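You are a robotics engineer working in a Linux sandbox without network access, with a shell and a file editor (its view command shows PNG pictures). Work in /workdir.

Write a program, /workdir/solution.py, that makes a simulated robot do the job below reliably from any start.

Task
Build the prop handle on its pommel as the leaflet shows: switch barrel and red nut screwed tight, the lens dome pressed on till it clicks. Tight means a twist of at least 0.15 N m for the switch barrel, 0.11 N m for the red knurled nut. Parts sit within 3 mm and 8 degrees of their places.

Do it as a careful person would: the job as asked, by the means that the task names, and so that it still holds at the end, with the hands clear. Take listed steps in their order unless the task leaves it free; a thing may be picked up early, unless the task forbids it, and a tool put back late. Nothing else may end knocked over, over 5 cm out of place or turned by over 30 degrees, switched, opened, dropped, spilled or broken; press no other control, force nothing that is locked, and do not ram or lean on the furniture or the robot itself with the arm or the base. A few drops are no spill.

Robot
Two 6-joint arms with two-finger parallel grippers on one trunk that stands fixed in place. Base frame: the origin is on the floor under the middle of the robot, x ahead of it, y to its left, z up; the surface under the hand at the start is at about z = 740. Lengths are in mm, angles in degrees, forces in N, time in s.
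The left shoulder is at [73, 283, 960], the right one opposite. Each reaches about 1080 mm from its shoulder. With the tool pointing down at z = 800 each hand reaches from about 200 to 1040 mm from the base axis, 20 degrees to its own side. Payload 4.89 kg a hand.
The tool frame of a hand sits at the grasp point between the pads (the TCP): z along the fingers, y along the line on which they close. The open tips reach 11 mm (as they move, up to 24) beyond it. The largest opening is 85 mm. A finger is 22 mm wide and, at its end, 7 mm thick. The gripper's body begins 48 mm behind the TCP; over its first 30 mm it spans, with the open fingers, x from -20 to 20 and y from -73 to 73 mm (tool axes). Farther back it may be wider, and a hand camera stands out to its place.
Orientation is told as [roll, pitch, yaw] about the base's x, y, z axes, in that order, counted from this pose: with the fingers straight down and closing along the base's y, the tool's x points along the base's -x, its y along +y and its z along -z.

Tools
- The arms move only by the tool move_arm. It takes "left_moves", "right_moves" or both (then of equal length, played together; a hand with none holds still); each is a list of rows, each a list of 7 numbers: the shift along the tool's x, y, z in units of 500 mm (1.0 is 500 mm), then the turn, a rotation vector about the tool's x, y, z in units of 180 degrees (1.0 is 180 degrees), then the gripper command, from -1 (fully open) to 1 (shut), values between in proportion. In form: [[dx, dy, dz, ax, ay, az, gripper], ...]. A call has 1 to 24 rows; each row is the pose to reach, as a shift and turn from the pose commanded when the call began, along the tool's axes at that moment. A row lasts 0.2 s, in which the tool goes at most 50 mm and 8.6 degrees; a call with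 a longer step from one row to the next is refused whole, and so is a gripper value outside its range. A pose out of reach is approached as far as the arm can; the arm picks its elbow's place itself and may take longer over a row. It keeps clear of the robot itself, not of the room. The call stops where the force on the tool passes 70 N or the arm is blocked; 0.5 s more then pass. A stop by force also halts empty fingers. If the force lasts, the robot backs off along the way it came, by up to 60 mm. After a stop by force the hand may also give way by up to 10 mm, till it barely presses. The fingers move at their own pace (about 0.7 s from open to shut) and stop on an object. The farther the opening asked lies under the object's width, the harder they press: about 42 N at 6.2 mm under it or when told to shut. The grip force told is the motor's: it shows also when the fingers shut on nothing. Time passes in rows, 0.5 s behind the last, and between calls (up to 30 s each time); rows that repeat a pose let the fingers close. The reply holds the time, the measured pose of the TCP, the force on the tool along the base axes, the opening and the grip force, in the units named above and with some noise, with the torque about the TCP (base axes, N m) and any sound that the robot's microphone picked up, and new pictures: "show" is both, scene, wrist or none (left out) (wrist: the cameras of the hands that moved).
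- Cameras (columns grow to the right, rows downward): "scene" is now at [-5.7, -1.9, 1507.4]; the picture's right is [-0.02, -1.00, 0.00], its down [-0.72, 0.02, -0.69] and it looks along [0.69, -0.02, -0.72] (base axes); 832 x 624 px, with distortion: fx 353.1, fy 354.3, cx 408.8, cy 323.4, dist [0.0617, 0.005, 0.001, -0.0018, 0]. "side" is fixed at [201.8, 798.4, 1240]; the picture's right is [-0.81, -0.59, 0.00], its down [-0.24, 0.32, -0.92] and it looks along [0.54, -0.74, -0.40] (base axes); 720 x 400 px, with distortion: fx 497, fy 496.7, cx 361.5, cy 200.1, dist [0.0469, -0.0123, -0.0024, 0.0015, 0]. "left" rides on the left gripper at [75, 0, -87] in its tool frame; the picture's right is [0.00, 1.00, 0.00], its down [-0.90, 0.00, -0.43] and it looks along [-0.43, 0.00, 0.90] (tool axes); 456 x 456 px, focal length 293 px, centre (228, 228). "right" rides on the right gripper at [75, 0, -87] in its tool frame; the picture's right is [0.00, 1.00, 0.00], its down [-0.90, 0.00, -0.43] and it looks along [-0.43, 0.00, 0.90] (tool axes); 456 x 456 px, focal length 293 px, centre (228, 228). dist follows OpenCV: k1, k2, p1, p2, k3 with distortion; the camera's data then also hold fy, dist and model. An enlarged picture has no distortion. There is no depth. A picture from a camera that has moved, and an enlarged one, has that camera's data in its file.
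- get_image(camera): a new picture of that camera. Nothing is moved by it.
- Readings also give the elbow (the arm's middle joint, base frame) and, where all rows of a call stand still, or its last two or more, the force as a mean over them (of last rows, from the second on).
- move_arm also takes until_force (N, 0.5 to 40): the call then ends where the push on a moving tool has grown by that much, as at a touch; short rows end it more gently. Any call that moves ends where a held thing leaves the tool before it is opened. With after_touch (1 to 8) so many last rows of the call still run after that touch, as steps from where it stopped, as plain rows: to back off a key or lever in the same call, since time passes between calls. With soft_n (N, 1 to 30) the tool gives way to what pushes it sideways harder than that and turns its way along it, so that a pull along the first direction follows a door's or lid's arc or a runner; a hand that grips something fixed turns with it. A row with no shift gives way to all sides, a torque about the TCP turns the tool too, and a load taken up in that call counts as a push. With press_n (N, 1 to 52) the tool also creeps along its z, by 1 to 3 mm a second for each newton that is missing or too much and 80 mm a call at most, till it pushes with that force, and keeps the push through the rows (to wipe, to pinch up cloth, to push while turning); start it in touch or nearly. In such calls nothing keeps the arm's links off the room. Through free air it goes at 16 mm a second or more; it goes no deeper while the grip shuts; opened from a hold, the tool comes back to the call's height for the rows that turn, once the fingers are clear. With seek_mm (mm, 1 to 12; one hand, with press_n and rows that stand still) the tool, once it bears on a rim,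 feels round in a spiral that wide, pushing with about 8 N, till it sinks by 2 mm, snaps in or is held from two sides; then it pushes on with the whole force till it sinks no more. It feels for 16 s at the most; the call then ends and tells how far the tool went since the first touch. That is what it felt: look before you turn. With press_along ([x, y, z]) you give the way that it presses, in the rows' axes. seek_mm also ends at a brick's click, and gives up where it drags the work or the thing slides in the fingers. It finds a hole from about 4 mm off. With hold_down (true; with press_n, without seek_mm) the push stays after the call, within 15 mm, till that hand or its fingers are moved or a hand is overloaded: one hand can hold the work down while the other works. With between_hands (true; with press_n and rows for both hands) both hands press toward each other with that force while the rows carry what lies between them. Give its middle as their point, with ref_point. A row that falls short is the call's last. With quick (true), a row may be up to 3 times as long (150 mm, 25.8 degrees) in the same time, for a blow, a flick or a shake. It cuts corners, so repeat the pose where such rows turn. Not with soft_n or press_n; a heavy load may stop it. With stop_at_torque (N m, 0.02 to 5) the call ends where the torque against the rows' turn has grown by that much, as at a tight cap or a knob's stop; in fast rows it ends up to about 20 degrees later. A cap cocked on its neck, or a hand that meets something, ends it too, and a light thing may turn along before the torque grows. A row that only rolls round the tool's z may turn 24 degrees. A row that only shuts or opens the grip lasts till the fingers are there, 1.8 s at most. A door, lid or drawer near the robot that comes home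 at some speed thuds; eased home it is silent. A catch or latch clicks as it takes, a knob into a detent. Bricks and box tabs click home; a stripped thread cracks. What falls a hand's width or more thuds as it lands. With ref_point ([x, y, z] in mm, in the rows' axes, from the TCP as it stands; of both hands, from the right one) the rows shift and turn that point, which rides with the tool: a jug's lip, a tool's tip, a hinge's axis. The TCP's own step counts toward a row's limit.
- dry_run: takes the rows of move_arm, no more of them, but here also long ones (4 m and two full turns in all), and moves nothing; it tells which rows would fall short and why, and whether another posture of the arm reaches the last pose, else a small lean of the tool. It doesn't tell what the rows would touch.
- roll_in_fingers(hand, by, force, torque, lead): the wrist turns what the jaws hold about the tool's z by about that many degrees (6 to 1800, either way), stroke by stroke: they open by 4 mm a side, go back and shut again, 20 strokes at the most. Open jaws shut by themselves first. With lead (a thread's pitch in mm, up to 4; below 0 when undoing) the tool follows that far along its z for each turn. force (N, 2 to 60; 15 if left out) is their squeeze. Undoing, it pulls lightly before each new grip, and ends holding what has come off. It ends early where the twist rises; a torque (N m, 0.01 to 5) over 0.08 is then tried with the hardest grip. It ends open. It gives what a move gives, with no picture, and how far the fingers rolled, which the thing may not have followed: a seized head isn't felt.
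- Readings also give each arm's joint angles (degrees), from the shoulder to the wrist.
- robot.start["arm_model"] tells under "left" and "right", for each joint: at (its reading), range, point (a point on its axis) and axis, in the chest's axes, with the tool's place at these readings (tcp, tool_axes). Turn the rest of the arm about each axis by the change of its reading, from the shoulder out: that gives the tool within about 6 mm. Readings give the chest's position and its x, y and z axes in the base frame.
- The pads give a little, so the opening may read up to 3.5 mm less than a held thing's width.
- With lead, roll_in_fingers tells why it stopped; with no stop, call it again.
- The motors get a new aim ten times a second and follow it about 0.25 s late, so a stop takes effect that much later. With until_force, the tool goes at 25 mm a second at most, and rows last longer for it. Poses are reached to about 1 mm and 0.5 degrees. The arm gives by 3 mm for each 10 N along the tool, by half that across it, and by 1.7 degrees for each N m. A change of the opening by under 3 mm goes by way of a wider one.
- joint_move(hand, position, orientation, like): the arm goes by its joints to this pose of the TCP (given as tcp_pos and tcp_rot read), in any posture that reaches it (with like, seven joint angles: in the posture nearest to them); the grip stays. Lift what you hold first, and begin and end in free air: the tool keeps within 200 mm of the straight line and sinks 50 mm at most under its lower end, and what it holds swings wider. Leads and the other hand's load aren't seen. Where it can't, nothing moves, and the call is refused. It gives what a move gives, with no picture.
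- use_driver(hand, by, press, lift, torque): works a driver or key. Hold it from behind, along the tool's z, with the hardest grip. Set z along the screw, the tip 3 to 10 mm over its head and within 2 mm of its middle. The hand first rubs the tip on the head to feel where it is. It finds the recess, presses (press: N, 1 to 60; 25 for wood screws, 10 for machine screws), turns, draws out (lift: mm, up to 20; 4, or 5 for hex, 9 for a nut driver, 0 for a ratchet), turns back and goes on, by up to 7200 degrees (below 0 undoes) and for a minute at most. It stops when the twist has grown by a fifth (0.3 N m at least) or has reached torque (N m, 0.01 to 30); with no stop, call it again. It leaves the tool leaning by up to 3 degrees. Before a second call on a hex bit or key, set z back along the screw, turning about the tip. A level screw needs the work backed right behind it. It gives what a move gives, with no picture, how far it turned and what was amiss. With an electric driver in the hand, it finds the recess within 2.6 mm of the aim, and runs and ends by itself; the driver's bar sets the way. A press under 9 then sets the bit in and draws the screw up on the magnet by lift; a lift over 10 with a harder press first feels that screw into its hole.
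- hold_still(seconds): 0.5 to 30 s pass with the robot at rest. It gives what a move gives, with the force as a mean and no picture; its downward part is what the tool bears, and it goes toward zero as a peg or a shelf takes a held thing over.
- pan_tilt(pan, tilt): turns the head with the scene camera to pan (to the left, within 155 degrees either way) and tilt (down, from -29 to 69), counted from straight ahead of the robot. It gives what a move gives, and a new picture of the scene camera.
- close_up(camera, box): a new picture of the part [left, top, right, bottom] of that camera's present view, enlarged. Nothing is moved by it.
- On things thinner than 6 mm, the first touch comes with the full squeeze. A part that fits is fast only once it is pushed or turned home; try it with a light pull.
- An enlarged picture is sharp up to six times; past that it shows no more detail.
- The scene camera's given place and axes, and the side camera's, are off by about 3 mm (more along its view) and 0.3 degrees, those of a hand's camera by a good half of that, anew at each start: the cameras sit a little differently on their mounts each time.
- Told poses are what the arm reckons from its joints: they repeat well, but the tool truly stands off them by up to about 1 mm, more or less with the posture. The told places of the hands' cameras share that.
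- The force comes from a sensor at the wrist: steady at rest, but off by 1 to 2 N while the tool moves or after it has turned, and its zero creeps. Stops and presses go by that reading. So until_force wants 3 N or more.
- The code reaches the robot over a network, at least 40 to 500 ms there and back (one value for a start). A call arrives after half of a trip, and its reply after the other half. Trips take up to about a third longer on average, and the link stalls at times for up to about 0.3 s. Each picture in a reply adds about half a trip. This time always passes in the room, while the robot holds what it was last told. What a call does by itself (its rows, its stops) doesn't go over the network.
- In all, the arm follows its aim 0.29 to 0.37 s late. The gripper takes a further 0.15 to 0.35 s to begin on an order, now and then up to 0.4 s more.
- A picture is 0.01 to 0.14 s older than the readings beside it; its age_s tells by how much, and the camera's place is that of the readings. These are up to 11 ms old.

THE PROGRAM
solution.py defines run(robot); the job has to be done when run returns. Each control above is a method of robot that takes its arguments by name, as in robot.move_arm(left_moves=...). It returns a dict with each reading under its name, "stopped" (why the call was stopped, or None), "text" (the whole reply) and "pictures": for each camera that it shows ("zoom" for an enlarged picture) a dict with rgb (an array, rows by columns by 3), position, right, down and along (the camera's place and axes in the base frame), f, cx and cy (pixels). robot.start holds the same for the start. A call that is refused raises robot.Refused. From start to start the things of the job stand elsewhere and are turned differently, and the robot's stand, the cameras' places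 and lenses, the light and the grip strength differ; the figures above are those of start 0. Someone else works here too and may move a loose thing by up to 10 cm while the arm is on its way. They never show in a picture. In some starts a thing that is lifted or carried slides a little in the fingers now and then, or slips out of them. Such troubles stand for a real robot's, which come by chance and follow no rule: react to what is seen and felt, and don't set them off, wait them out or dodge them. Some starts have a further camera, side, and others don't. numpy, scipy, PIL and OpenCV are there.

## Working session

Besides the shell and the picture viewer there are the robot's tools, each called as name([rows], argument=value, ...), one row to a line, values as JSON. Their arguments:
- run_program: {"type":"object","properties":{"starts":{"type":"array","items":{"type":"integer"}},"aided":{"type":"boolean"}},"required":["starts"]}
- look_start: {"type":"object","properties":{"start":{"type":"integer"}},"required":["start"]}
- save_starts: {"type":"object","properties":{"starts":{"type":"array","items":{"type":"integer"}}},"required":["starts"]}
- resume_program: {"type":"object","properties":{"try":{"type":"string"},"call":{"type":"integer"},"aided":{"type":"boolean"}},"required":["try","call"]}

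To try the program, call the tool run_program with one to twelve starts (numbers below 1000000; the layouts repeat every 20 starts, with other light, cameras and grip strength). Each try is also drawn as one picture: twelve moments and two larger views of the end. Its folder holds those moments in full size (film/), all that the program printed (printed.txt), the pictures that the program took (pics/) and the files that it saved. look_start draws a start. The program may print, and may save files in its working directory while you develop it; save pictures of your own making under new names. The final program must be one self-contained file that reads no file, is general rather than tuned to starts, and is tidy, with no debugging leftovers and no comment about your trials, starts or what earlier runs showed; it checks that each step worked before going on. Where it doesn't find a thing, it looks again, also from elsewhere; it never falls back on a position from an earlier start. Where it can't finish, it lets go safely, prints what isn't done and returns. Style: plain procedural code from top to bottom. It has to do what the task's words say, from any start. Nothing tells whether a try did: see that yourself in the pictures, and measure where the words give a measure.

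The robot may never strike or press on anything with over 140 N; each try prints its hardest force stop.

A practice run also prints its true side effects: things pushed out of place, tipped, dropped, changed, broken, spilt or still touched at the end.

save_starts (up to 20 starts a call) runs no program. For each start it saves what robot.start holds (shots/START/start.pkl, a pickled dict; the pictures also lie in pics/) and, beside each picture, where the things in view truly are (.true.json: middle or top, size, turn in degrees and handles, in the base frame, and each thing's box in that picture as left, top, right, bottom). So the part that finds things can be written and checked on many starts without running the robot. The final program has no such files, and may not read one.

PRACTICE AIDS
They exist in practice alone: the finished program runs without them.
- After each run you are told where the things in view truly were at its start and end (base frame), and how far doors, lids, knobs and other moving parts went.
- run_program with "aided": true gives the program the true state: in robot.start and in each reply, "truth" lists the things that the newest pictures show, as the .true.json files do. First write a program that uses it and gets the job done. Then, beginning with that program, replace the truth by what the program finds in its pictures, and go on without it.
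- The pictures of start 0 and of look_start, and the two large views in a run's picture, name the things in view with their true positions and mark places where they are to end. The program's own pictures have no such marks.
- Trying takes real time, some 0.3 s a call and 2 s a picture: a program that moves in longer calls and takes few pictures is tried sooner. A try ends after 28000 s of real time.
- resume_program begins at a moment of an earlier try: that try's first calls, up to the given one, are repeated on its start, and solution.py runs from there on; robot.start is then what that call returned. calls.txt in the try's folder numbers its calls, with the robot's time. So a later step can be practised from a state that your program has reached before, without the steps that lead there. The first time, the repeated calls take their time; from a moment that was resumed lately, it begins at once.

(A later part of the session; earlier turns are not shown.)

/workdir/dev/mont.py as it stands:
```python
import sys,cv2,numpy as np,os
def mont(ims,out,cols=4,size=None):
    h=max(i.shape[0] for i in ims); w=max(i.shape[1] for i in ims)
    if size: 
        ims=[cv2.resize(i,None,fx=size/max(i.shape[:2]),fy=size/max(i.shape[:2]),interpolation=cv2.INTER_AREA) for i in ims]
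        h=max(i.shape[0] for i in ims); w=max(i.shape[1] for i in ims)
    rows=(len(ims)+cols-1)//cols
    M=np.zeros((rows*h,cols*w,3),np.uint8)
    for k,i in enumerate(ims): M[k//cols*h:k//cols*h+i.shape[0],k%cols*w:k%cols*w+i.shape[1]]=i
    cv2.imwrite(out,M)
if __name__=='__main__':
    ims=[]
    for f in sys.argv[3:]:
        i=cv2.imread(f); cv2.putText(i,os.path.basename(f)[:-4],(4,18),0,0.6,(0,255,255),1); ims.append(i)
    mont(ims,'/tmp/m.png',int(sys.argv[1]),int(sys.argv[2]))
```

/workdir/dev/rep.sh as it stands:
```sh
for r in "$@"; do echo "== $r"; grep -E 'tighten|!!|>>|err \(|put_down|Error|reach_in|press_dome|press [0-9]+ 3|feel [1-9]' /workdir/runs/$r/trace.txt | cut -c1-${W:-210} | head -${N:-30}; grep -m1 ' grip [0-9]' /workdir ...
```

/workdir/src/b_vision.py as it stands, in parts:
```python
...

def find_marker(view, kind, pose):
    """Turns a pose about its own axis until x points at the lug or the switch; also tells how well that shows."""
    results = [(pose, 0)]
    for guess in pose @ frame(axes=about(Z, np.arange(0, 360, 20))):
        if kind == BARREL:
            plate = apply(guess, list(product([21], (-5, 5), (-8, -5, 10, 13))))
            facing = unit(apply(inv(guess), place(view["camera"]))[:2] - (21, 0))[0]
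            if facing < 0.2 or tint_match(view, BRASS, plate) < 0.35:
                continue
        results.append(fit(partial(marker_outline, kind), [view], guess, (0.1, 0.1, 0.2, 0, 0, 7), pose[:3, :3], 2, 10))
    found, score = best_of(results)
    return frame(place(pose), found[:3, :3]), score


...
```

run_program(starts=[20,24,27,29])

```text
start 20: the program ran to its end; ended at 198 s after 90 calls; force stops 0; side effects: none; picture: runs/016_start20/film.png
truly, at the start (base frame, mm): belt collar middle [596.0, 353.0, 752.0], turned 157.0 degrees; leather grip ring middle [753.0, 337.0, 760.0], turned -173.0 degrees; brass spacer middle [737.0, 406.0, 744.0], turned -115.0 degrees; leather grip ring middle [650.0, 279.0, 760.0], turned -19.0 degrees; brass spacer middle [581.0, -76.0, 744.0], turned 135.0 degrees; leather grip ring middle [858.0, 320.0, 760.0], turned -61.0 degrees; brass spacer middle [742.0, 158.0, 755.0], turned -19.0 degrees; leather grip ring middle [574.0, 110.0, 749.0], turned 132.0 degrees; blue guard middle [1041.0, -242.0, 744.0], turned 141.0 degrees; green light ring middle [892.0, -94.0, 754.0], turned -80.0 degrees; finned neck middle [707.0, -21.0, 758.0], turned 75.0 degrees; white ring middle [706.0, -124.0, 755.0], turned -89.0 degrees; flared emitter middle [823.0, -274.0, 760.0], turned -107.0 degrees; switch barrel middle [642.0, -217.0, 806.0], turned 34.0 degrees; red knurled nut middle [639.0, -332.0, 757.0], turned 45.0 degrees; green lens dome middle [849.0, -155.0, 759.0], turned -7.0 degrees
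truly, at the end (base frame, mm): belt collar middle [788.0, -8.0, 780.0], turned -86.0 degrees; leather grip ring middle [753.0, 337.0, 760.0], turned -173.0 degrees; brass spacer middle [737.0, 406.0, 744.0], turned -115.0 degrees; leather grip ring middle [650.0, 279.0, 760.0], turned -19.0 degrees; brass spacer middle [581.0, -76.0, 744.0], turned 135.0 degrees; leather grip ring middle [858.0, 320.0, 760.0], turned -61.0 degrees; brass spacer middle [742.0, 158.0, 755.0], turned -19.0 degrees; leather grip ring middle [574.0, 110.0, 749.0], turned 132.0 degrees; blue guard middle [1041.0, -242.0, 744.0], turned 141.0 degrees; green light ring middle [892.0, -94.0, 754.0], turned -80.0 degrees; finned neck middle [707.0, -21.0, 758.0], turned 75.0 degrees; white ring middle [706.0, -124.0, 755.0], turned -89.0 degrees; flared emitter middle [823.0, -274.0, 760.0], turned -107.0 degrees; switch barrel middle [642.0, -217.0, 806.0], turned 34.0 degrees; red knurled nut middle [639.0, -332.0, 757.0], turned 45.0 degrees; green lens dome middle [849.0, -155.0, 759.0], turned -7.0 degrees
At the belt collar: neither hand gets at the belt collar.
At the belt collar: neither hand gets at the belt collar.
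At the belt collar: neither hand gets at the belt collar.
At the belt collar: neither hand gets at the belt collar.
At the belt collar: neither hand gets at the belt collar.
At the belt collar: neither hand gets at the belt collar.
At the belt collar: neither hand gets at the belt collar.
At the belt collar: neither hand gets at the belt collar.
Not done: belt collar, leather grip ring, brass spacer, leather grip ring, brass spacer, leather grip ring, brass spacer, leather grip ring, blue guard, switch barrel, green light ring, finned neck, white ring, flared emitter, red knurled nut, lens dome.

start 24: the program ran to its end; ended at 1308 s after 645 calls; force stops 0; side effects: none; picture: runs/016_start24/film.png
truly, at the start (base frame, mm): belt collar middle [508.0, 223.0, 756.0], turned 141.0 degrees; leather grip ring middle [575.0, 217.0, 760.0], turned 35.0 degrees; brass spacer middle [517.0, -199.0, 755.0], turned 79.0 degrees; leather grip ring middle [805.0, 84.0, 749.0], turned -29.0 degrees; brass spacer middle [660.0, -240.0, 755.0], turned 18.0 degrees; leather grip ring middle [498.0, -20.0, 756.0], turned 120.0 degrees; brass spacer middle [492.0, -94.0, 749.0], turned 77.0 degrees; leather grip ring middle [728.0, 255.0, 760.0], turned -17.0 degrees; blue guard middle [628.0, -400.0, 755.0], turned 160.0 degrees; green light ring middle [736.0, -152.0, 755.0], turned -97.0 degrees; finned neck middle [717.0, -276.0, 758.0], turned -158.0 degrees; white ring middle [677.0, -169.0, 755.0], turned 116.0 degrees; flared emitter middle [706.0, -379.0, 760.0], turned -153.0 degrees; switch barrel middle [859.0, -258.0, 772.0], turned 115.0 degrees; red knurled nut middle [753.0, -521.0, 746.0], turned 103.0 degrees; green lens dome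 middle [593.0, -149.0, 759.0], turned -142.0 degrees
truly, at the end (base frame, mm): belt collar middle [687.0, -108.0, 780.0], turned -94.0 degrees; leather grip ring middle [688.0, -102.0, 794.0], turned -4.0 degrees; brass spacer middle [689.0, -102.0, 833.0], turned 77.0 degrees; leather grip ring middle [688.0, -101.0, 872.0], turned -40.0 degrees; brass spacer middle [689.0, -102.0, 807.0], turned 26.0 degrees; leather grip ring middle [689.0, -102.0, 846.0], turned 117.0 degrees; brass spacer middle [689.0, -102.0, 859.0], turned 72.0 degrees; leather grip ring middle [689.0, -102.0, 820.0], turned -48.0 degrees; blue guard middle [689.0, -102.0, 885.0], turned -179.0 degrees; green light ring middle [688.0, -101.0, 933.0], turned -105.0 degrees; finned neck middle [688.0, -102.0, 945.0], turned -140.0 degrees; white ring middle [689.0, -102.0, 955.0], turned -60.0 degrees; flared emitter middle [688.0, -103.0, 968.0], turned -127.0 degrees; switch barrel middle [686.0, -102.0, 944.0], turned -86.0 degrees; red knurled nut middle [688.0, -102.0, 983.0], turned 123.0 degrees; green lens dome middle [688.0, -102.0, 1000.0], turned -140.0 degrees
At the leather grip ring: the left arm was stopped: stopped in row 9 (left hand): the held thing left the tool; the commanded pose is now the measured one.
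At the switch barrel: neither hand can take the switch barrel.
At the switch barrel: neither hand can take the switch barrel.
At the switch barrel: the switch barrel does not show in its place.
At the white ring: the right arm was stopped: stopped in row 7 (right hand): the held thing left the tool; the commanded pose is now the measured one.
The prop handle is built.

start 27: the program ran to its end; ended at 1067 s after 619 calls; force stops 0; side effects: none; picture: runs/016_start27/film.png
truly, at the start (base frame, mm): belt collar middle [557.0, 271.0, 756.0], turned -137.0 degrees; leather grip ring middle [739.0, 353.0, 760.0], turned 88.0 degrees; brass spacer middle [536.0, 17.0, 744.0], turned 161.0 degrees; leather grip ring middle [631.0, 108.0, 760.0], turned -149.0 degrees; brass spacer middle [566.0, 132.0, 755.0], turned 132.0 degrees; leather grip ring middle [654.0, 258.0, 760.0], turned -168.0 degrees; brass spacer middle [586.0, 407.0, 755.0], turned 159.0 degrees; leather grip ring middle [704.0, 427.0, 749.0], turned -177.0 degrees; blue guard middle [592.0, -115.0, 755.0], turned 78.0 degrees; green light ring middle [555.0, -284.0, 754.0], turned -166.0 degrees; finned neck middle [819.0, -276.0, 758.0], turned 57.0 degrees; white ring middle [632.0, -353.0, 744.0], turned 150.0 degrees; flared emitter middle [848.0, 81.0, 755.0], turned 65.0 degrees; switch barrel middle [611.0, 43.0, 806.0], turned -137.0 degrees; red knurled nut middle [680.0, -120.0, 757.0], turned 115.0 degrees; green lens dome middle [862.0, -74.0, 748.0], turned 171.0 degrees
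truly, at the end (base frame, mm): belt collar middle [738.0, 43.0, 780.0], turned -95.0 degrees; leather grip ring middle [738.0, 48.0, 794.0], turned 67.0 degrees; brass spacer middle [738.0, 48.0, 807.0], turned 169.0 degrees; leather grip ring middle [739.0, 48.0, 846.0], turned -155.0 degrees; brass spacer middle [738.0, 48.0, 859.0], turned 126.0 degrees; leather grip ring middle [739.0, 48.0, 820.0], turned 175.0 degrees; brass spacer middle [739.0, 48.0, 833.0], turned 117.0 degrees; leather grip ring middle [738.0, 48.0, 872.0], turned 124.0 degrees; blue guard middle [738.0, 48.0, 885.0], turned 82.0 degrees; green light ring middle [739.0, 49.0, 933.0], turned -145.0 degrees; finned neck middle [738.0, 48.0, 945.0], turned 87.0 degrees; white ring middle [738.0, 49.0, 955.0], turned 179.0 degrees; flared emitter middle [739.0, 48.0, 968.0], turned 42.0 degrees; switch barrel middle [736.0, 48.0, 944.0], turned -84.0 degrees; red knurled nut middle [738.0, 48.0, 983.0], turned 107.0 degrees; green lens dome middle [738.0, 48.0, 1000.0], turned 178.0 degrees
At the brass spacer: the left arm was stopped: stopped in row 1 (left hand): the held thing left the tool; the commanded pose is now the measured one.
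At the switch barrel: the switch barrel is not where it was seen.
At the switch barrel: the switch barrel is not where it was seen.
At the switch barrel: no switch barrel is in sight.
The prop handle is built.

start 29: the program ran to its end; ended at 228 s after 87 calls; force stops 0; side effects: none; picture: runs/016_start29/film.png
truly, at the start (base frame, mm): belt collar middle [751.0, 236.0, 751.0], turned 95.0 degrees; leather grip ring middle [691.0, -293.0, 760.0], turned -49.0 degrees; brass spacer middle [719.0, 125.0, 755.0], turned 6.0 degrees; leather grip ring middle [687.0, -33.0, 760.0], turned 52.0 degrees; brass spacer middle [521.0, -164.0, 755.0], turned 65.0 degrees; leather grip ring middle [477.0, 287.0, 749.0], turned -150.0 degrees; brass spacer middle [688.0, 187.0, 755.0], turned 61.0 degrees; leather grip ring middle [662.0, 104.0, 760.0], turned -134.0 degrees; blue guard middle [547.0, -377.0, 755.0], turned 68.0 degrees; green light ring middle [655.0, -178.0, 755.0], turned 18.0 degrees; finned neck middle [582.0, -204.0, 758.0], turned -46.0 degrees; white ring middle [759.0, -158.0, 744.0], turned 129.0 degrees; flared emitter middle [575.0, -19.0, 760.0], turned -127.0 degrees; switch barrel middle [706.0, -428.0, 806.0], turned 165.0 degrees; red knurled nut middle [409.0, -219.0, 746.0], turned -44.0 degrees; green lens dome middle [732.0, -219.0, 759.0], turned -58.0 degrees
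truly, at the end (base frame, mm): belt collar middle [751.0, 236.0, 751.0], turned 95.0 degrees; leather grip ring middle [691.0, -293.0, 760.0], turned -49.0 degrees; brass spacer middle [719.0, 125.0, 755.0], turned 6.0 degrees; leather grip ring middle [687.0, -33.0, 760.0], turned 52.0 degrees; brass spacer middle [521.0, -164.0, 755.0], turned 65.0 degrees; leather grip ring middle [477.0, 287.0, 749.0], turned -150.0 degrees; brass spacer middle [688.0, 187.0, 755.0], turned 61.0 degrees; leather grip ring middle [662.0, 104.0, 760.0], turned -134.0 degrees; blue guard middle [547.0, -377.0, 755.0], turned 68.0 degrees; green light ring middle [655.0, -178.0, 755.0], turned 18.0 degrees; finned neck middle [582.0, -204.0, 758.0], turned -46.0 degrees; white ring middle [759.0, -158.0, 744.0], turned 129.0 degrees; flared emitter middle [575.0, -19.0, 760.0], turned -127.0 degrees; switch barrel middle [706.0, -428.0, 806.0], turned 165.0 degrees; red knurled nut middle [409.0, -219.0, 746.0], turned -44.0 degrees; green lens dome middle [732.0, -219.0, 759.0], turned -58.0 degrees
At the belt collar: the belt collar is not where it was seen.
At the belt collar: neither hand can take the belt collar.
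At the belt collar: neither hand can take the belt collar.
At the belt collar: neither hand can take the belt collar.
At the belt collar: neither hand can take the belt collar.
At the belt collar: neither hand can take the belt collar.
At the belt collar: neither hand can take the belt collar.
At the belt collar: neither hand can take the belt collar.
Not done: belt collar, leather grip ring, brass spacer, leather grip ring, brass spacer, leather grip ring, brass spacer, leather grip ring, blue guard, switch barrel, green light ring, finned neck, white ring, flared emitter, red knurled nut, lens dome.
```

```bash
cd /workdir; bash dev/rep.sh 016_start{20,24,27,29}
```

```text
== 016_start20
  40   73.6   reach_in 4.55
  40   73.6    !! reach_in RuntimeError('neither hand gets at the belt collar')
  47   91.4   reach_in 4.53
  47   91.4    !! reach_in RuntimeError('neither hand gets at the belt collar')
  54  109.1   reach_in 4.36
  54  109.1    !! reach_in RuntimeError('neither hand gets at the belt collar')
  61  126.1   reach_in 4.36
  61  126.1    !! reach_in RuntimeError('neither hand gets at the belt collar')
  68  143.8   reach_in 4.35
  68  143.8    !! reach_in RuntimeError('neither hand gets at the belt collar')
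  75  160.8   reach_in 4.36
  75  160.8    !! reach_in RuntimeError('neither hand gets at the belt collar')
  82  177.7   reach_in 4.51
  82  177.7    !! reach_in RuntimeError('neither hand gets at the belt collar')
  89  193.9   reach_in 4.38
  89  193.9    !! reach_in RuntimeError('neither hand gets at the belt collar')
  25   47.3    grip 35.3 38.4 F [-0.6 -0.1  0.6]
== 016_start24
  49   98.9      >> heard: thud stopped in row 9 (left hand): the held thing left the tool; the commanded pose is now the measured one
  49   98.9      !! move RuntimeError('the left arm was stopped: stopped in row 9 (left hand): the held thing left the tool; the commanded pose is now the measured one')
 112  224.1    feel 9.82 <689.2 -103.5 924.0 t1.5v y140> err [ 0.45 -0.32  9.8 ] F [-0.4 -0.1  0.3]
 241  461.6   put_down right <528.2 -92.1 822.8 t71.6v y-149>
 246  475.4    feel 3.47 <528.3 -92.2 819.3 t71.7v y-149> err [ 0.12 -0.1   3.47] F [0.3 0.3 0.1]
 270  539.5    !! pick RuntimeError('neither hand can take the switch barrel')
 297  604.5    !! pick RuntimeError('neither hand can take the switch barrel')
 387  807.2    !! inspect RuntimeError('the switch barrel does not show in its place')
 410  851.7   reach_in 45
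 429  883.9   tighten True [-0.06, -0.1, -0.07, -0.08, -0.07, -0.08, -0.02, -0.09, -0.01, -0.09, -0.02, -0.11, -0.09, -0.09, -0.1, 0.06, 0.06, 0.06, 0.06, 0.09, 0.09, 0.11, 0.11, 0.21, 0.21, 0.24, 0.24, -0.1, -
 483  989.4      >> heard: thud stopped in row 7 (right hand): the held thing left the tool; the commanded pose is now the measured one
 483  989.4      !! move RuntimeError('the right arm was stopped: stopped in row 7 (right hand): the held thing left the tool; the commanded pose is now the measured one')
 549 1109.5    feel 3.43 <689.0 -102.4 1010.0 t0.5v y180> err [-0.14  0.23  3.42] F [0.  0.4 0.6]
 619 1264.3   tighten True [-0.07, -0.09, -0.07, -0.09, -0.09, -0.09, -0.07, -0.1, -0.07, -0.09, -0.09, -0.09, -0.01, -0.09, -0.01, -0.1, -0.01, -0.0, -0.0, 0.16, 0.16, 0.11, 0.11, 0.18, 0.18, 0.26, 0.26, -0.02
 639 1297.5     >> heard: snap
  25   49.1    grip 36.0 27.3 F [-0.3 -0.4 -0.7]
== 016_start27
  69  107.3      >> stopped in row 1 (left hand): the held thing left the tool; the commanded pose is now the measured one
  69  107.3      !! move RuntimeError('the left arm was stopped: stopped in row 1 (left hand): the held thing left the tool; the commanded pose is now the measured one')
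 112  176.1    feel 8.78 <740.0 47.3 924.0 t0.4v y180> err [0.35 0.02 8.77] F [ 0.1 -0.2  0.1]
 241  382.9    !! pick RuntimeError('the switch barrel is not where it was seen')
 260  420.8    !! pick RuntimeError('the switch barrel is not where it was seen')
 284  464.8   move err (3.91 0.25) <479.2 -322.9 1287.5 t0.2v y-180> goal <480.0 -320.0 1290.0 t0.0v y180>
 296  483.1   !! build RuntimeError('no switch barrel is in sight')
 386  664.2   reach_in 45
 403  687.8   tighten True [-0.04, -0.07, -0.08, -0.08, -0.1, -0.08, 0.03, -0.07, 0.04, -0.07, -0.04, -0.03, -0.02, 0.18, 0.18, 0.13, 0.13, 0.19, 0.19, 0.2, 0.2, 0.3, 0.3, -0.01, 0.01, -0.01]
 513  872.8    feel 4.26 <737.4 48.7 1010.2 t1.1v y-150> err [-0.71  0.03  4.2 ] F [-0.4  0.5  0.9]
 579 1003.8   tighten True [-0.05, -0.06, -0.05, -0.07, -0.05, -0.07, -0.05, -0.06, -0.06, -0.07, -0.07, -0.07, 0.03, -0.08, -0.01, -0.02, -0.02, 0.14, 0.14, 0.16, 0.16, 0.16, 0.16, 0.2, 0.2, 0.24, 0.24, 0.0, -
 606 1048.0   press_dome right
 613 1057.1     >> heard: snap
 614 1058.5    feel 2.93 <737.7 48.1 1032.6 t0.3v y180> err [-0.44 -0.38  2.87] F [-1.5  0.6  1.1]
  25   39.9    grip 36.1 32.9 F [-0.3  0.2  0.5]
== 016_start29
  22   37.4    !! pick RuntimeError('the belt collar is not where it was seen')
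  32   65.2    !! pick RuntimeError('neither hand can take the belt collar')
  41   92.6    !! pick RuntimeError('neither hand can take the belt collar')
  50  120.0    !! pick RuntimeError('neither hand can take the belt collar')
  59  146.7    !! pick RuntimeError('neither hand can take the belt collar')
  68  172.7    !! pick RuntimeError('neither hand can take the belt collar')
  77  196.5    !! pick RuntimeError('neither hand can take the belt collar')
  86  221.4    !! pick RuntimeError('neither hand can take the belt collar')
```

```bash
cd /workdir && awk '$1>=246 && $1<=410' runs/016_start24/trace.txt | grep -v 'recognise\|wind\|grip [0-9]\|state\|press\|clear\|survey\|parts' | cut -c1-150 | sed 's/switch barrel/B/; s/find_marker/fm/' | grep -v ' plan ' | head -60; awk '$1>=236 && $1<=325' runs/016_start27/trace.txt | grep  'recognise\|pick\|parts\|marker' | cut -c1-200| sed 's/switch barrel/B/; s/find_marker/fm/' | uniq
```

```text
 246  475.4    feel 3.47 <528.3 -92.2 819.3 t71.7v y-149> err [ 0.12 -0.1   3.47] F [0.3 0.3 0.1]
 248  479.2   pick (B <544.2 -83.2 771.0 t0.1 y-10> 2)
 252  487.3    fm #252 B -> (<543.7 -82.7 770.5 t0.0 y51> 0)
 256  498.9    fm #256 B -> (<543.7 -83.8 770.5 t0.0 y84> 0.25)
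 259  507.2    fm #259 B -> (<544.7 -82.2 770.5 t0.0 y-29> 0)
 261  512.3    fm #261 B -> (<543.4 -83.2 770.5 t0.0 y81> 0)
 264  522.7    fm #264 B -> (<543.8 -83.3 770.5 t0.0 y81> 0.23)
 267  530.9    fm #267 B -> (<544.3 -82.4 770.5 t0.0 y-18> 0)
 270  539.5    fm #270 B -> (<543.5 -83.4 770.5 t0.0 y83> 0.39)
 270  539.5    !! pick RuntimeError('neither hand can take the B')
 275  545.9   fit (#275) (<684.2 -92.3 740.5 t0.4 y0> 0.86) d [-4.85 10.2   0.94]
 275  545.9  build B
 275  545.9   pick (B <545.5 -83.9 770.5 t0.0 y-98> 0.58)
 277  554.9    fm #277 B -> (<544.6 -82.7 770.5 t0.0 y-26> 0)
 280  563.8    fm #280 B -> (<543.4 -83.1 770.5 t0.0 y83> 0.33)
 283  568.4    fm #283 B -> (<543.5 -83.2 770.5 t0.0 y53> 0.13)
 286  576.7    fm #286 B -> (<544.6 -82.8 770.5 t0.0 y-76> 0)
 289  583.8    fm #289 B -> (<543.7 -82.8 770.5 t0.0 y46> 0)
 293  594.7    fm #293 B -> (<544.2 -83.0 770.5 t0.0 y117> 0.12)
 297  604.5    fm #297 B -> (<544.5 -82.8 770.5 t0.0 y-35> 0)
 297  604.5    !! pick RuntimeError('neither hand can take the B')
 302  610.2   fit (#302) (<684.2 -92.3 740.5 t0.4 y0> 0.86) d [-4.85 10.19  0.95]
 302  610.2  build B
 302  610.2   pick (B <545.5 -83.9 770.5 t0.0 y-98> 0.58)
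 304  619.4    fm #304 B -> (<544.2 -82.7 770.5 t0.0 y-27> 0)
 308  629.9    fm #308 B -> (<543.7 -83.1 770.5 t0.0 y83> 0.37)
 311  634.3    fm #311 B -> (<543.7 -83.2 770.5 t0.0 y84> 0.40)
 314  638.8    fm #314 B -> (<543.8 -83.3 770.5 t0.0 y84> 0.47)
 316  644.4    feel 0 <543.7 -83.6 832.2 t0.2v y94> err [-0.11 -0.28  0.26] F [0.5 0.7 0.5]
 318  648.0   thread_on left
 318  648.0    line_up left
 323  655.1     fit (#321 #323) (<688.6 -102.3 899.2 t0.0 y0> 0.65) d [-0.5   0.14  0.51]
 323  655.1     fit (#321 #323) (<688.6 -102.3 899.2 t0.0 y0> 0.65) d [-0.01  0.    0.  ]
 323  655.1     look_in_hand left
 324  655.1      fit (#324) (<684.0 -133.1 937.2 t8.1 y153> 0.36) d [-1.49  0.37 -1.86]
 324  655.1      fit (#324) (<685.1 -133.3 932.5 t5.4 y151> 0.49) d [-0.43  0.2  -6.51]
 327  662.5    feel 0 <689.2 -102.3 980.8 t0.9v y169> err [0.16 0.18 2.54] F [0.3 0.9 3.4]
 333  677.6   run_down right B
 339  690.1    fit (#337 #339) (<689.0 -102.8 1003.2 t0.0 y0> 0.48) d [-0.1  -0.28  1.67]
 339  690.1    fit (#337 #339) (<689.0 -102.8 1001.2 t0.0 y0> 0.36) d [ 5.89 -0.27 -0.33]
 339  690.1    fit (#337 #339) (<688.7 -111.2 1003.6 t0.0 y-0> 0.08) d [-0.41 -2.69  2.07]
 339  690.1    fit (#337 #339) (<689.0 -102.8 998.3 t0.0 y-0> 0.30) d [-0.1  -0.27  2.82]
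 339  690.1    fit (#337 #339) (<689.0 -102.8 1004.2 t0.0 y-0> 0.48) d [-0.09 -0.27 -3.27]
 339  690.1    fit (#337 #339) (<688.6 -94.3 1002.8 t0.0 y0> 0.12) d [-0.5   2.14  1.26]
 339  690.1    fit (#337 #339) (<696.3 -100.0 1001.6 t0.0 y-0> 0.07) d [1.25 2.48 0.11]
 339  690.1    fit (#337 #339) (<680.4 -106.4 1001.1 t0.0 y-0> 0.19) d [-2.71  2.13 -0.44]
 339  690.1    fit (#337 #339) (<689.0 -102.8 993.6 t0.0 y-0> 0.32) d [ 5.9  -0.28 -1.88]
 339  690.1    fit (#337 #339) (<689.0 -102.8 1004.2 t0.0 y-0> 0.49) d [ 5.91 -0.27 -3.27]
 339  690.1    fit (#337 #339) (<686.9 -95.0 1002.5 t0.0 y0> 0.10) d [3.81 1.45 1.  ]
 339  690.1    fit (#337 #339) (<688.6 -111.2 998.1 t0.0 y0> 0.11) d [-0.45 -2.72  2.62]
 339  690.1    fit (#337 #339) (<689.8 -110.8 1007.6 t0.0 y0> 0.10) d [ 0.67 -2.34  0.07]
 339  690.1    fit (#337 #339) (<688.7 -95.6 994.5 t0.0 y0> 0.15) d [-0.39  0.92 -0.97]
 339  690.1    fit (#337 #339) (<690.5 -94.9 1009.1 t0.0 y0> 0.09) d [1.38 1.57 1.56]
 339  690.1    fit (#337 #339) (<696.5 -108.7 1002.8 t0.0 y0> 0.08) d [ 1.39 -0.19  1.24]
 339  690.1    fit (#337 #339) (<689.0 -102.8 1003.2 t0.0 y0> 0.48) d [-6.09 -0.29  7.66]
 339  690.1    fit (#337 #339) (<694.7 -104.3 1009.3 t0.0 y-0> 0.05) d [-0.35 -1.84  1.79]
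 339  690.1    fit (#337 #339) (<695.5 -96.4 1002.3 t0.0 y-0> 0.09) d [0.39 0.05 0.79]
 339  690.1    fit (#337 #339) (<680.3 -106.4 996.5 t0.0 y0> 0.18) d [-2.75  2.12  0.94]
 339  690.1    fit (#337 #339) (<682.7 -108.7 1008.2 t0.0 y-0> 0.11) d [-0.37 -0.26  0.68]
 339  690.1    fit (#337 #339) (<687.4 -95.1 996.8 t0.0 y-0> 0.11) d [4.28 1.33 1.28]
 236  369.8    recognise #236 B -> (<612.0 42.6 771.4 t0.0 y-60> 0.53)
 236  369.8    fm #236 B -> (<612.0 42.6 771.4 t0.0 y158> 0.09)
 238  374.4    recognise #238 B -> (<611.4 42.7 771.4 t0.0 y51> 0.48)
 238  374.4    fm #238 B -> (<611.4 42.7 771.4 t0.0 y51> 0)
 241  382.9    recognise #241 B -> (<612.9 40.7 771.4 t0.0 y-138> 0.35)
 241  382.9    !! pick RuntimeError('the B is not where it was seen')
 246  387.9   parts len[840, -72]t45:0.82 red[681, -121]t0:0.79 fin[820, -276]t0:0.79 whi[634, -353]t0:0.69 gre[558, -286]t39:0.68 fla[840, 78]t138:0.35
 250  393.1    parts len[853, -73]t56:0.81 red[681, -121]t0:0.79 fin[820, -276]t0:0.79 whi[634, -353]t0:0.69 gre[558, -286]t39:0.68 fla[840, 78]t138:0.35
 253  401.7   parts len[853, -73]t56:0.81 red[681, -121]t0:0.79 fin[820, -276]t0:0.79 whi[634, -353]t0:0.69 gre[558, -286]t39:0.68 fla[840, 78]t138:0.35
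 255  405.1   parts len[853, -73]t56:0.81 red[681, -121]t0:0.79 fin[820, -276]t0:0.79 whi[634, -353]t0:0.69 gre[558, -286]t39:0.68 fla[840, 78]t138:0.35
 257  409.6   parts len[853, -73]t56:0.81 red[681, -121]t0:0.79 fin[820, -276]t0:0.79 whi[634, -353]t0:0.69 gre[558, -286]t39:0.68 fla[840, 78]t138:0.35 swi[1073, 8]t113:0.30
 257  409.6   pick (B <1073.3 7.8 779.3 t67.2v y-179> 0.30)
 260  420.8    recognise #260 B -> (<1081.8 0.3 788.2 t80.4 y5> 0.16)
 260  420.8    recognise #260 B -> (<1053.9 34.1 743.3 t39.2 y-11> 0.21)
 260  420.8    !! pick RuntimeError('the B is not where it was seen')
 265  426.2   parts len[840, -72]t46:0.83 fin[820, -276]t0:0.80 red[681, -121]t0:0.79 whi[634, -353]t0:0.69 gre[558, -286]t34:0.68 fla[840, 78]t138:0.35 fin[601, 40]t0:0.30
 269  431.3    parts len[841, -72]t47:0.81 fin[820, -275]t0:0.79 red[681, -121]t0:0.79 whi[634, -353]t0:0.69 gre[558, -286]t34:0.68 fla[840, 78]t138:0.35 fin[601, 40]t0:0.32
 272  440.3   parts len[841, -72]t47:0.81 fin[820, -275]t0:0.79 red[681, -121]t0:0.79 whi[634, -353]t0:0.69 gre[558, -286]t34:0.68 fla[840, 78]t138:0.35
 274  443.6   parts len[841, -72]t47:0.81 fin[820, -275]t0:0.79 red[681, -121]t0:0.79 whi[634, -353]t0:0.69 gre[558, -286]t34:0.68 fla[840, 78]t138:0.35
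 276  448.1   parts len[841, -72]t47:0.81 fin[820, -275]t0:0.79 red[681, -121]t0:0.79 whi[634, -353]t0:0.69 gre[558, -286]t34:0.68 fla[840, 78]t138:0.35
 278  451.1   parts len[841, -72]t47:0.81 fin[820, -275]t0:0.79 red[681, -121]t0:0.79 whi[634, -353]t0:0.69 gre[558, -286]t34:0.68 fla[840, 78]t138:0.35
 280  454.3   parts len[841, -72]t47:0.81 fin[820, -275]t0:0.79 red[681, -121]t0:0.79 whi[634, -353]t0:0.69 gre[558, -286]t34:0.68 fla[840, 78]t138:0.35
 282  458.8   parts len[841, -72]t47:0.81 fin[820, -275]t0:0.79 red[681, -121]t0:0.79 whi[634, -353]t0:0.69 gre[558, -286]t34:0.68 fla[840, 78]t138:0.35
 286  467.9   parts len[841, -72]t47:0.81 fin[820, -275]t0:0.79 red[681, -121]t0:0.79 whi[634, -353]t0:0.69 gre[558, -286]t34:0.68 fla[840, 78]t138:0.35
 288  470.6   parts len[841, -72]t47:0.81 fin[820, -275]t0:0.79 red[681, -121]t0:0.79 whi[634, -353]t0:0.69 gre[558, -286]t34:0.68 fla[840, 78]t138:0.35
 290  473.9   parts len[841, -72]t47:0.81 fin[820, -275]t0:0.79 red[681, -121]t0:0.79 whi[634, -353]t0:0.69 gre[558, -286]t34:0.68 fla[840, 78]t138:0.35
 292  476.6   parts len[841, -72]t47:0.81 fin[820, -275]t0:0.79 red[681, -121]t0:0.79 whi[634, -353]t0:0.69 gre[558, -286]t34:0.68 fla[840, 78]t138:0.35
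 294  479.1   parts len[841, -72]t47:0.81 fin[820, -275]t0:0.79 red[681, -121]t0:0.79 whi[634, -353]t0:0.69 gre[558, -286]t34:0.68 fla[840, 78]t138:0.35
 296  483.1   parts len[841, -72]t47:0.81 fin[820, -275]t0:0.79 red[681, -121]t0:0.79 whi[634, -353]t0:0.69 gre[558, -286]t34:0.68 fla[840, 78]t138:0.35
 301  488.1   parts len[840, -72]t46:0.83 red[681, -121]t0:0.79 fin[820, -276]t0:0.79 gre[558, -286]t39:0.69 whi[634, -353]t0:0.69 swi[613, 41]t0:0.62 fla[840, 78]t138:0.35
 301  488.1   pick (B <613.2 40.6 771.4 t0.0 y-86> 0.62)
 304  497.4    recognise #304 B -> (<611.9 42.7 771.4 t0.0 y-17> 0.55)
 304  497.4    fm #304 B -> (<611.9 42.7 771.4 t0.0 y-17> 0)
 309  509.2    recognise #309 B -> (<612.2 40.8 771.4 t0.0 y156> 0.48)
 309  509.2    fm #309 B -> (<612.2 40.8 771.4 t0.0 y93> 0.21)
 314  520.4    recognise #314 B -> (<611.8 42.5 771.4 t0.0 y-53> 0.56)
 314  520.4    fm #314 B -> (<611.8 42.5 771.4 t0.0 y169> 0.16)
 318  527.8    recognise #318 B -> (<611.6 42.6 771.4 t0.0 y59> 0.55)
 318  527.8    fm #318 B -> (<611.6 42.6 771.4 t0.0 y59> 0)
 323  539.1    recognise #323 B -> (<612.9 40.8 771.4 t0.0 y-130> 0.45)
 323  539.1    fm #323 B -> (<612.9 40.8 771.4 t0.0 y133> 0.37)
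```

```bash
cd /workdir && awk '$1>=19 && $1<=42' runs/016_start29/trace.txt | grep  'recognise\|pick\|parts\|marker' | cut -c1-460 | uniq
```

```text
  19   18.1   parts bra[522, -165]t0:0.85 red[411, -220]t0:0.85 bra[687, 187]t0:0.84 bra[718, 125]t0:0.84 gre[656, -178]t0:0.81 fin[583, -204]t0:0.81 fla[576, -19]t0:0.80 lea[692, -293]t0:0.78 lea[687, -33]t0:0.77 lea[661, 104]t0:0.77 lea[476, 286]t0:0.75 len[725, -216]t50:0.72 blu[549, -378]t0:0.72 whi[759, -157]t0:0.68 swi[707, -429]t0:0.61 bel[795, -482]t90:0.41 bel[737, 226]t45:0.41
  19   18.1   pick (belt collar <795.0 -481.5 756.9 t90.0 y150> 0.41)
  22   37.4    recognise #22 belt collar -> (<785.4 -489.8 754.1 t0.0 y-88> 0.00)
  22   37.4    recognise #22 belt collar -> (<797.2 -509.6 758.0 t0.0 y-88> 0.00)
  22   37.4    !! pick RuntimeError('the belt collar is not where it was seen')
  27   42.5   parts bra[522, -165]t0:0.85 red[411, -220]t0:0.85 bra[687, 187]t0:0.84 bra[718, 125]t0:0.84 gre[656, -178]t0:0.81 fin[583, -204]t0:0.81 fla[576, -19]t0:0.79 lea[687, -33]t0:0.78 lea[692, -293]t0:0.78 lea[661, 104]t0:0.77 lea[476, 286]t0:0.75 blu[549, -378]t0:0.71 len[725, -216]t41:0.71 whi[759, -157]t0:0.68 swi[707, -429]t0:0.61 bel[737, 226]t45:0.44
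  27   42.5   pick (belt collar <737.0 225.6 754.9 t44.8 y102> 0.44)
  30   60.9    recognise #30 belt collar -> (<750.9 229.2 750.3 t22.0 y95> 0.60)
  30   60.9    recognise #30 belt collar -> (<751.0 229.2 750.2 t21.9 y95> 0.59)
  30   60.9    recognise #30 white ring -> (<750.3 229.1 754.5 t0.0 y-88> 0.20)
  30   60.9    recognise #30 finned neck -> (<748.8 229.1 752.0 t21.9 y-88> 0.44)
  30   60.9    recognise #30 flared emitter -> (<755.4 227.8 732.2 t26.6 y-78> 0.28)
  32   65.2    recognise #32 belt collar -> (<751.0 229.1 750.2 t22.0 y96> 0.62)
  32   65.2    recognise #32 white ring -> (<755.5 229.1 743.2 t0.0 y-90> 0.21)
  32   65.2    recognise #32 finned neck -> (<749.0 229.0 751.5 t19.8 y-66> 0.42)
  32   65.2    recognise #32 flared emitter -> (<745.5 229.3 754.2 t34.5 y-90> 0.24)
  32   65.2    !! pick RuntimeError('neither hand can take the belt collar')
  37   74.1   parts red[411, -220]t0:0.85 bra[522, -165]t0:0.85 bra[718, 125]t0:0.84 bra[687, 187]t0:0.84 fin[583, -204]t0:0.82 gre[656, -178]t0:0.81 fla[576, -19]t0:0.79 lea[692, -293]t0:0.78 lea[687, -33]t0:0.78 lea[661, 104]t0:0.76 lea[476, 286]t0:0.75 blu[549, -378]t0:0.72 len[743, -222]t0:0.70 whi[759, -157]t0:0.68 swi[707, -429]t0:0.61 bel[737, 226]t45:0.40
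  37   74.1   pick (belt collar <737.1 225.8 754.9 t44.7 y71> 0.40)
  39   86.9    recognise #39 belt collar -> (<750.9 229.6 750.3 t22.3 y96> 0.57)
  39   86.9    recognise #39 belt collar -> (<750.9 229.6 750.3 t22.0 y96> 0.58)
  39   86.9    recognise #39 white ring -> (<754.5 234.6 743.2 t0.0 y-11> 0.19)
  39   86.9    recognise #39 finned neck -> (<749.4 227.1 751.9 t21.2 y-38> 0.47)
  39   86.9    recognise #39 flared emitter -> (<750.9 240.8 729.7 t24.2 y-50> 0.40)
  41   92.6    recognise #41 belt collar -> (<750.9 229.6 750.3 t22.0 y96> 0.64)
  41   92.6    recognise #41 white ring -> (<755.1 230.7 743.2 t0.0 y-60> 0.20)
  41   92.6    recognise #41 finned neck -> (<749.2 229.0 752.1 t22.3 y-87> 0.46)
  41   92.6    recognise #41 flared emitter -> (<753.5 229.9 731.3 t27.2 y-75> 0.32)
  41   92.6    !! pick RuntimeError('neither hand can take the belt collar')
```

```bash
cd /workdir && awk '$1>=340 && $1<=410' runs/016_start24/trace.txt | grep 'marker' | cut -c1-150 | sed 's/switch barrel/B/; s/find_marker/fm/'; python dev/mont.py 5 270 runs/016_start24/v0{252,256,261,264,270,280,283,289,293,314}.png runs/016_start27/v0{236,241,309,323}.png runs/016_start29/v0032.png
```

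```text
 376  778.2    fm #376 B -> (<689.1 -102.5 908.7 t0.1 y-116> 0.19)
 378  782.0    fm #378 B -> (<688.8 -102.1 908.5 t0.2 y-118> 0.24)
 380  787.5    fm #380 B -> (<689.0 -102.9 908.3 t0.1 y155> 0)
 383  795.9    fm #383 B -> (<688.4 -102.4 909.1 t0.1 y155> 0)
 387  807.2    fm #387 B -> (<688.1 -103.0 908.4 t0.1 y155> 0)
 408  848.1    fm #408 B -> (<689.3 -102.7 908.6 t0.1 y-117> 0.20)
 410  851.7    fm #410 B -> (<689.0 -102.1 908.7 t0.1 y-159> 0.39)
```

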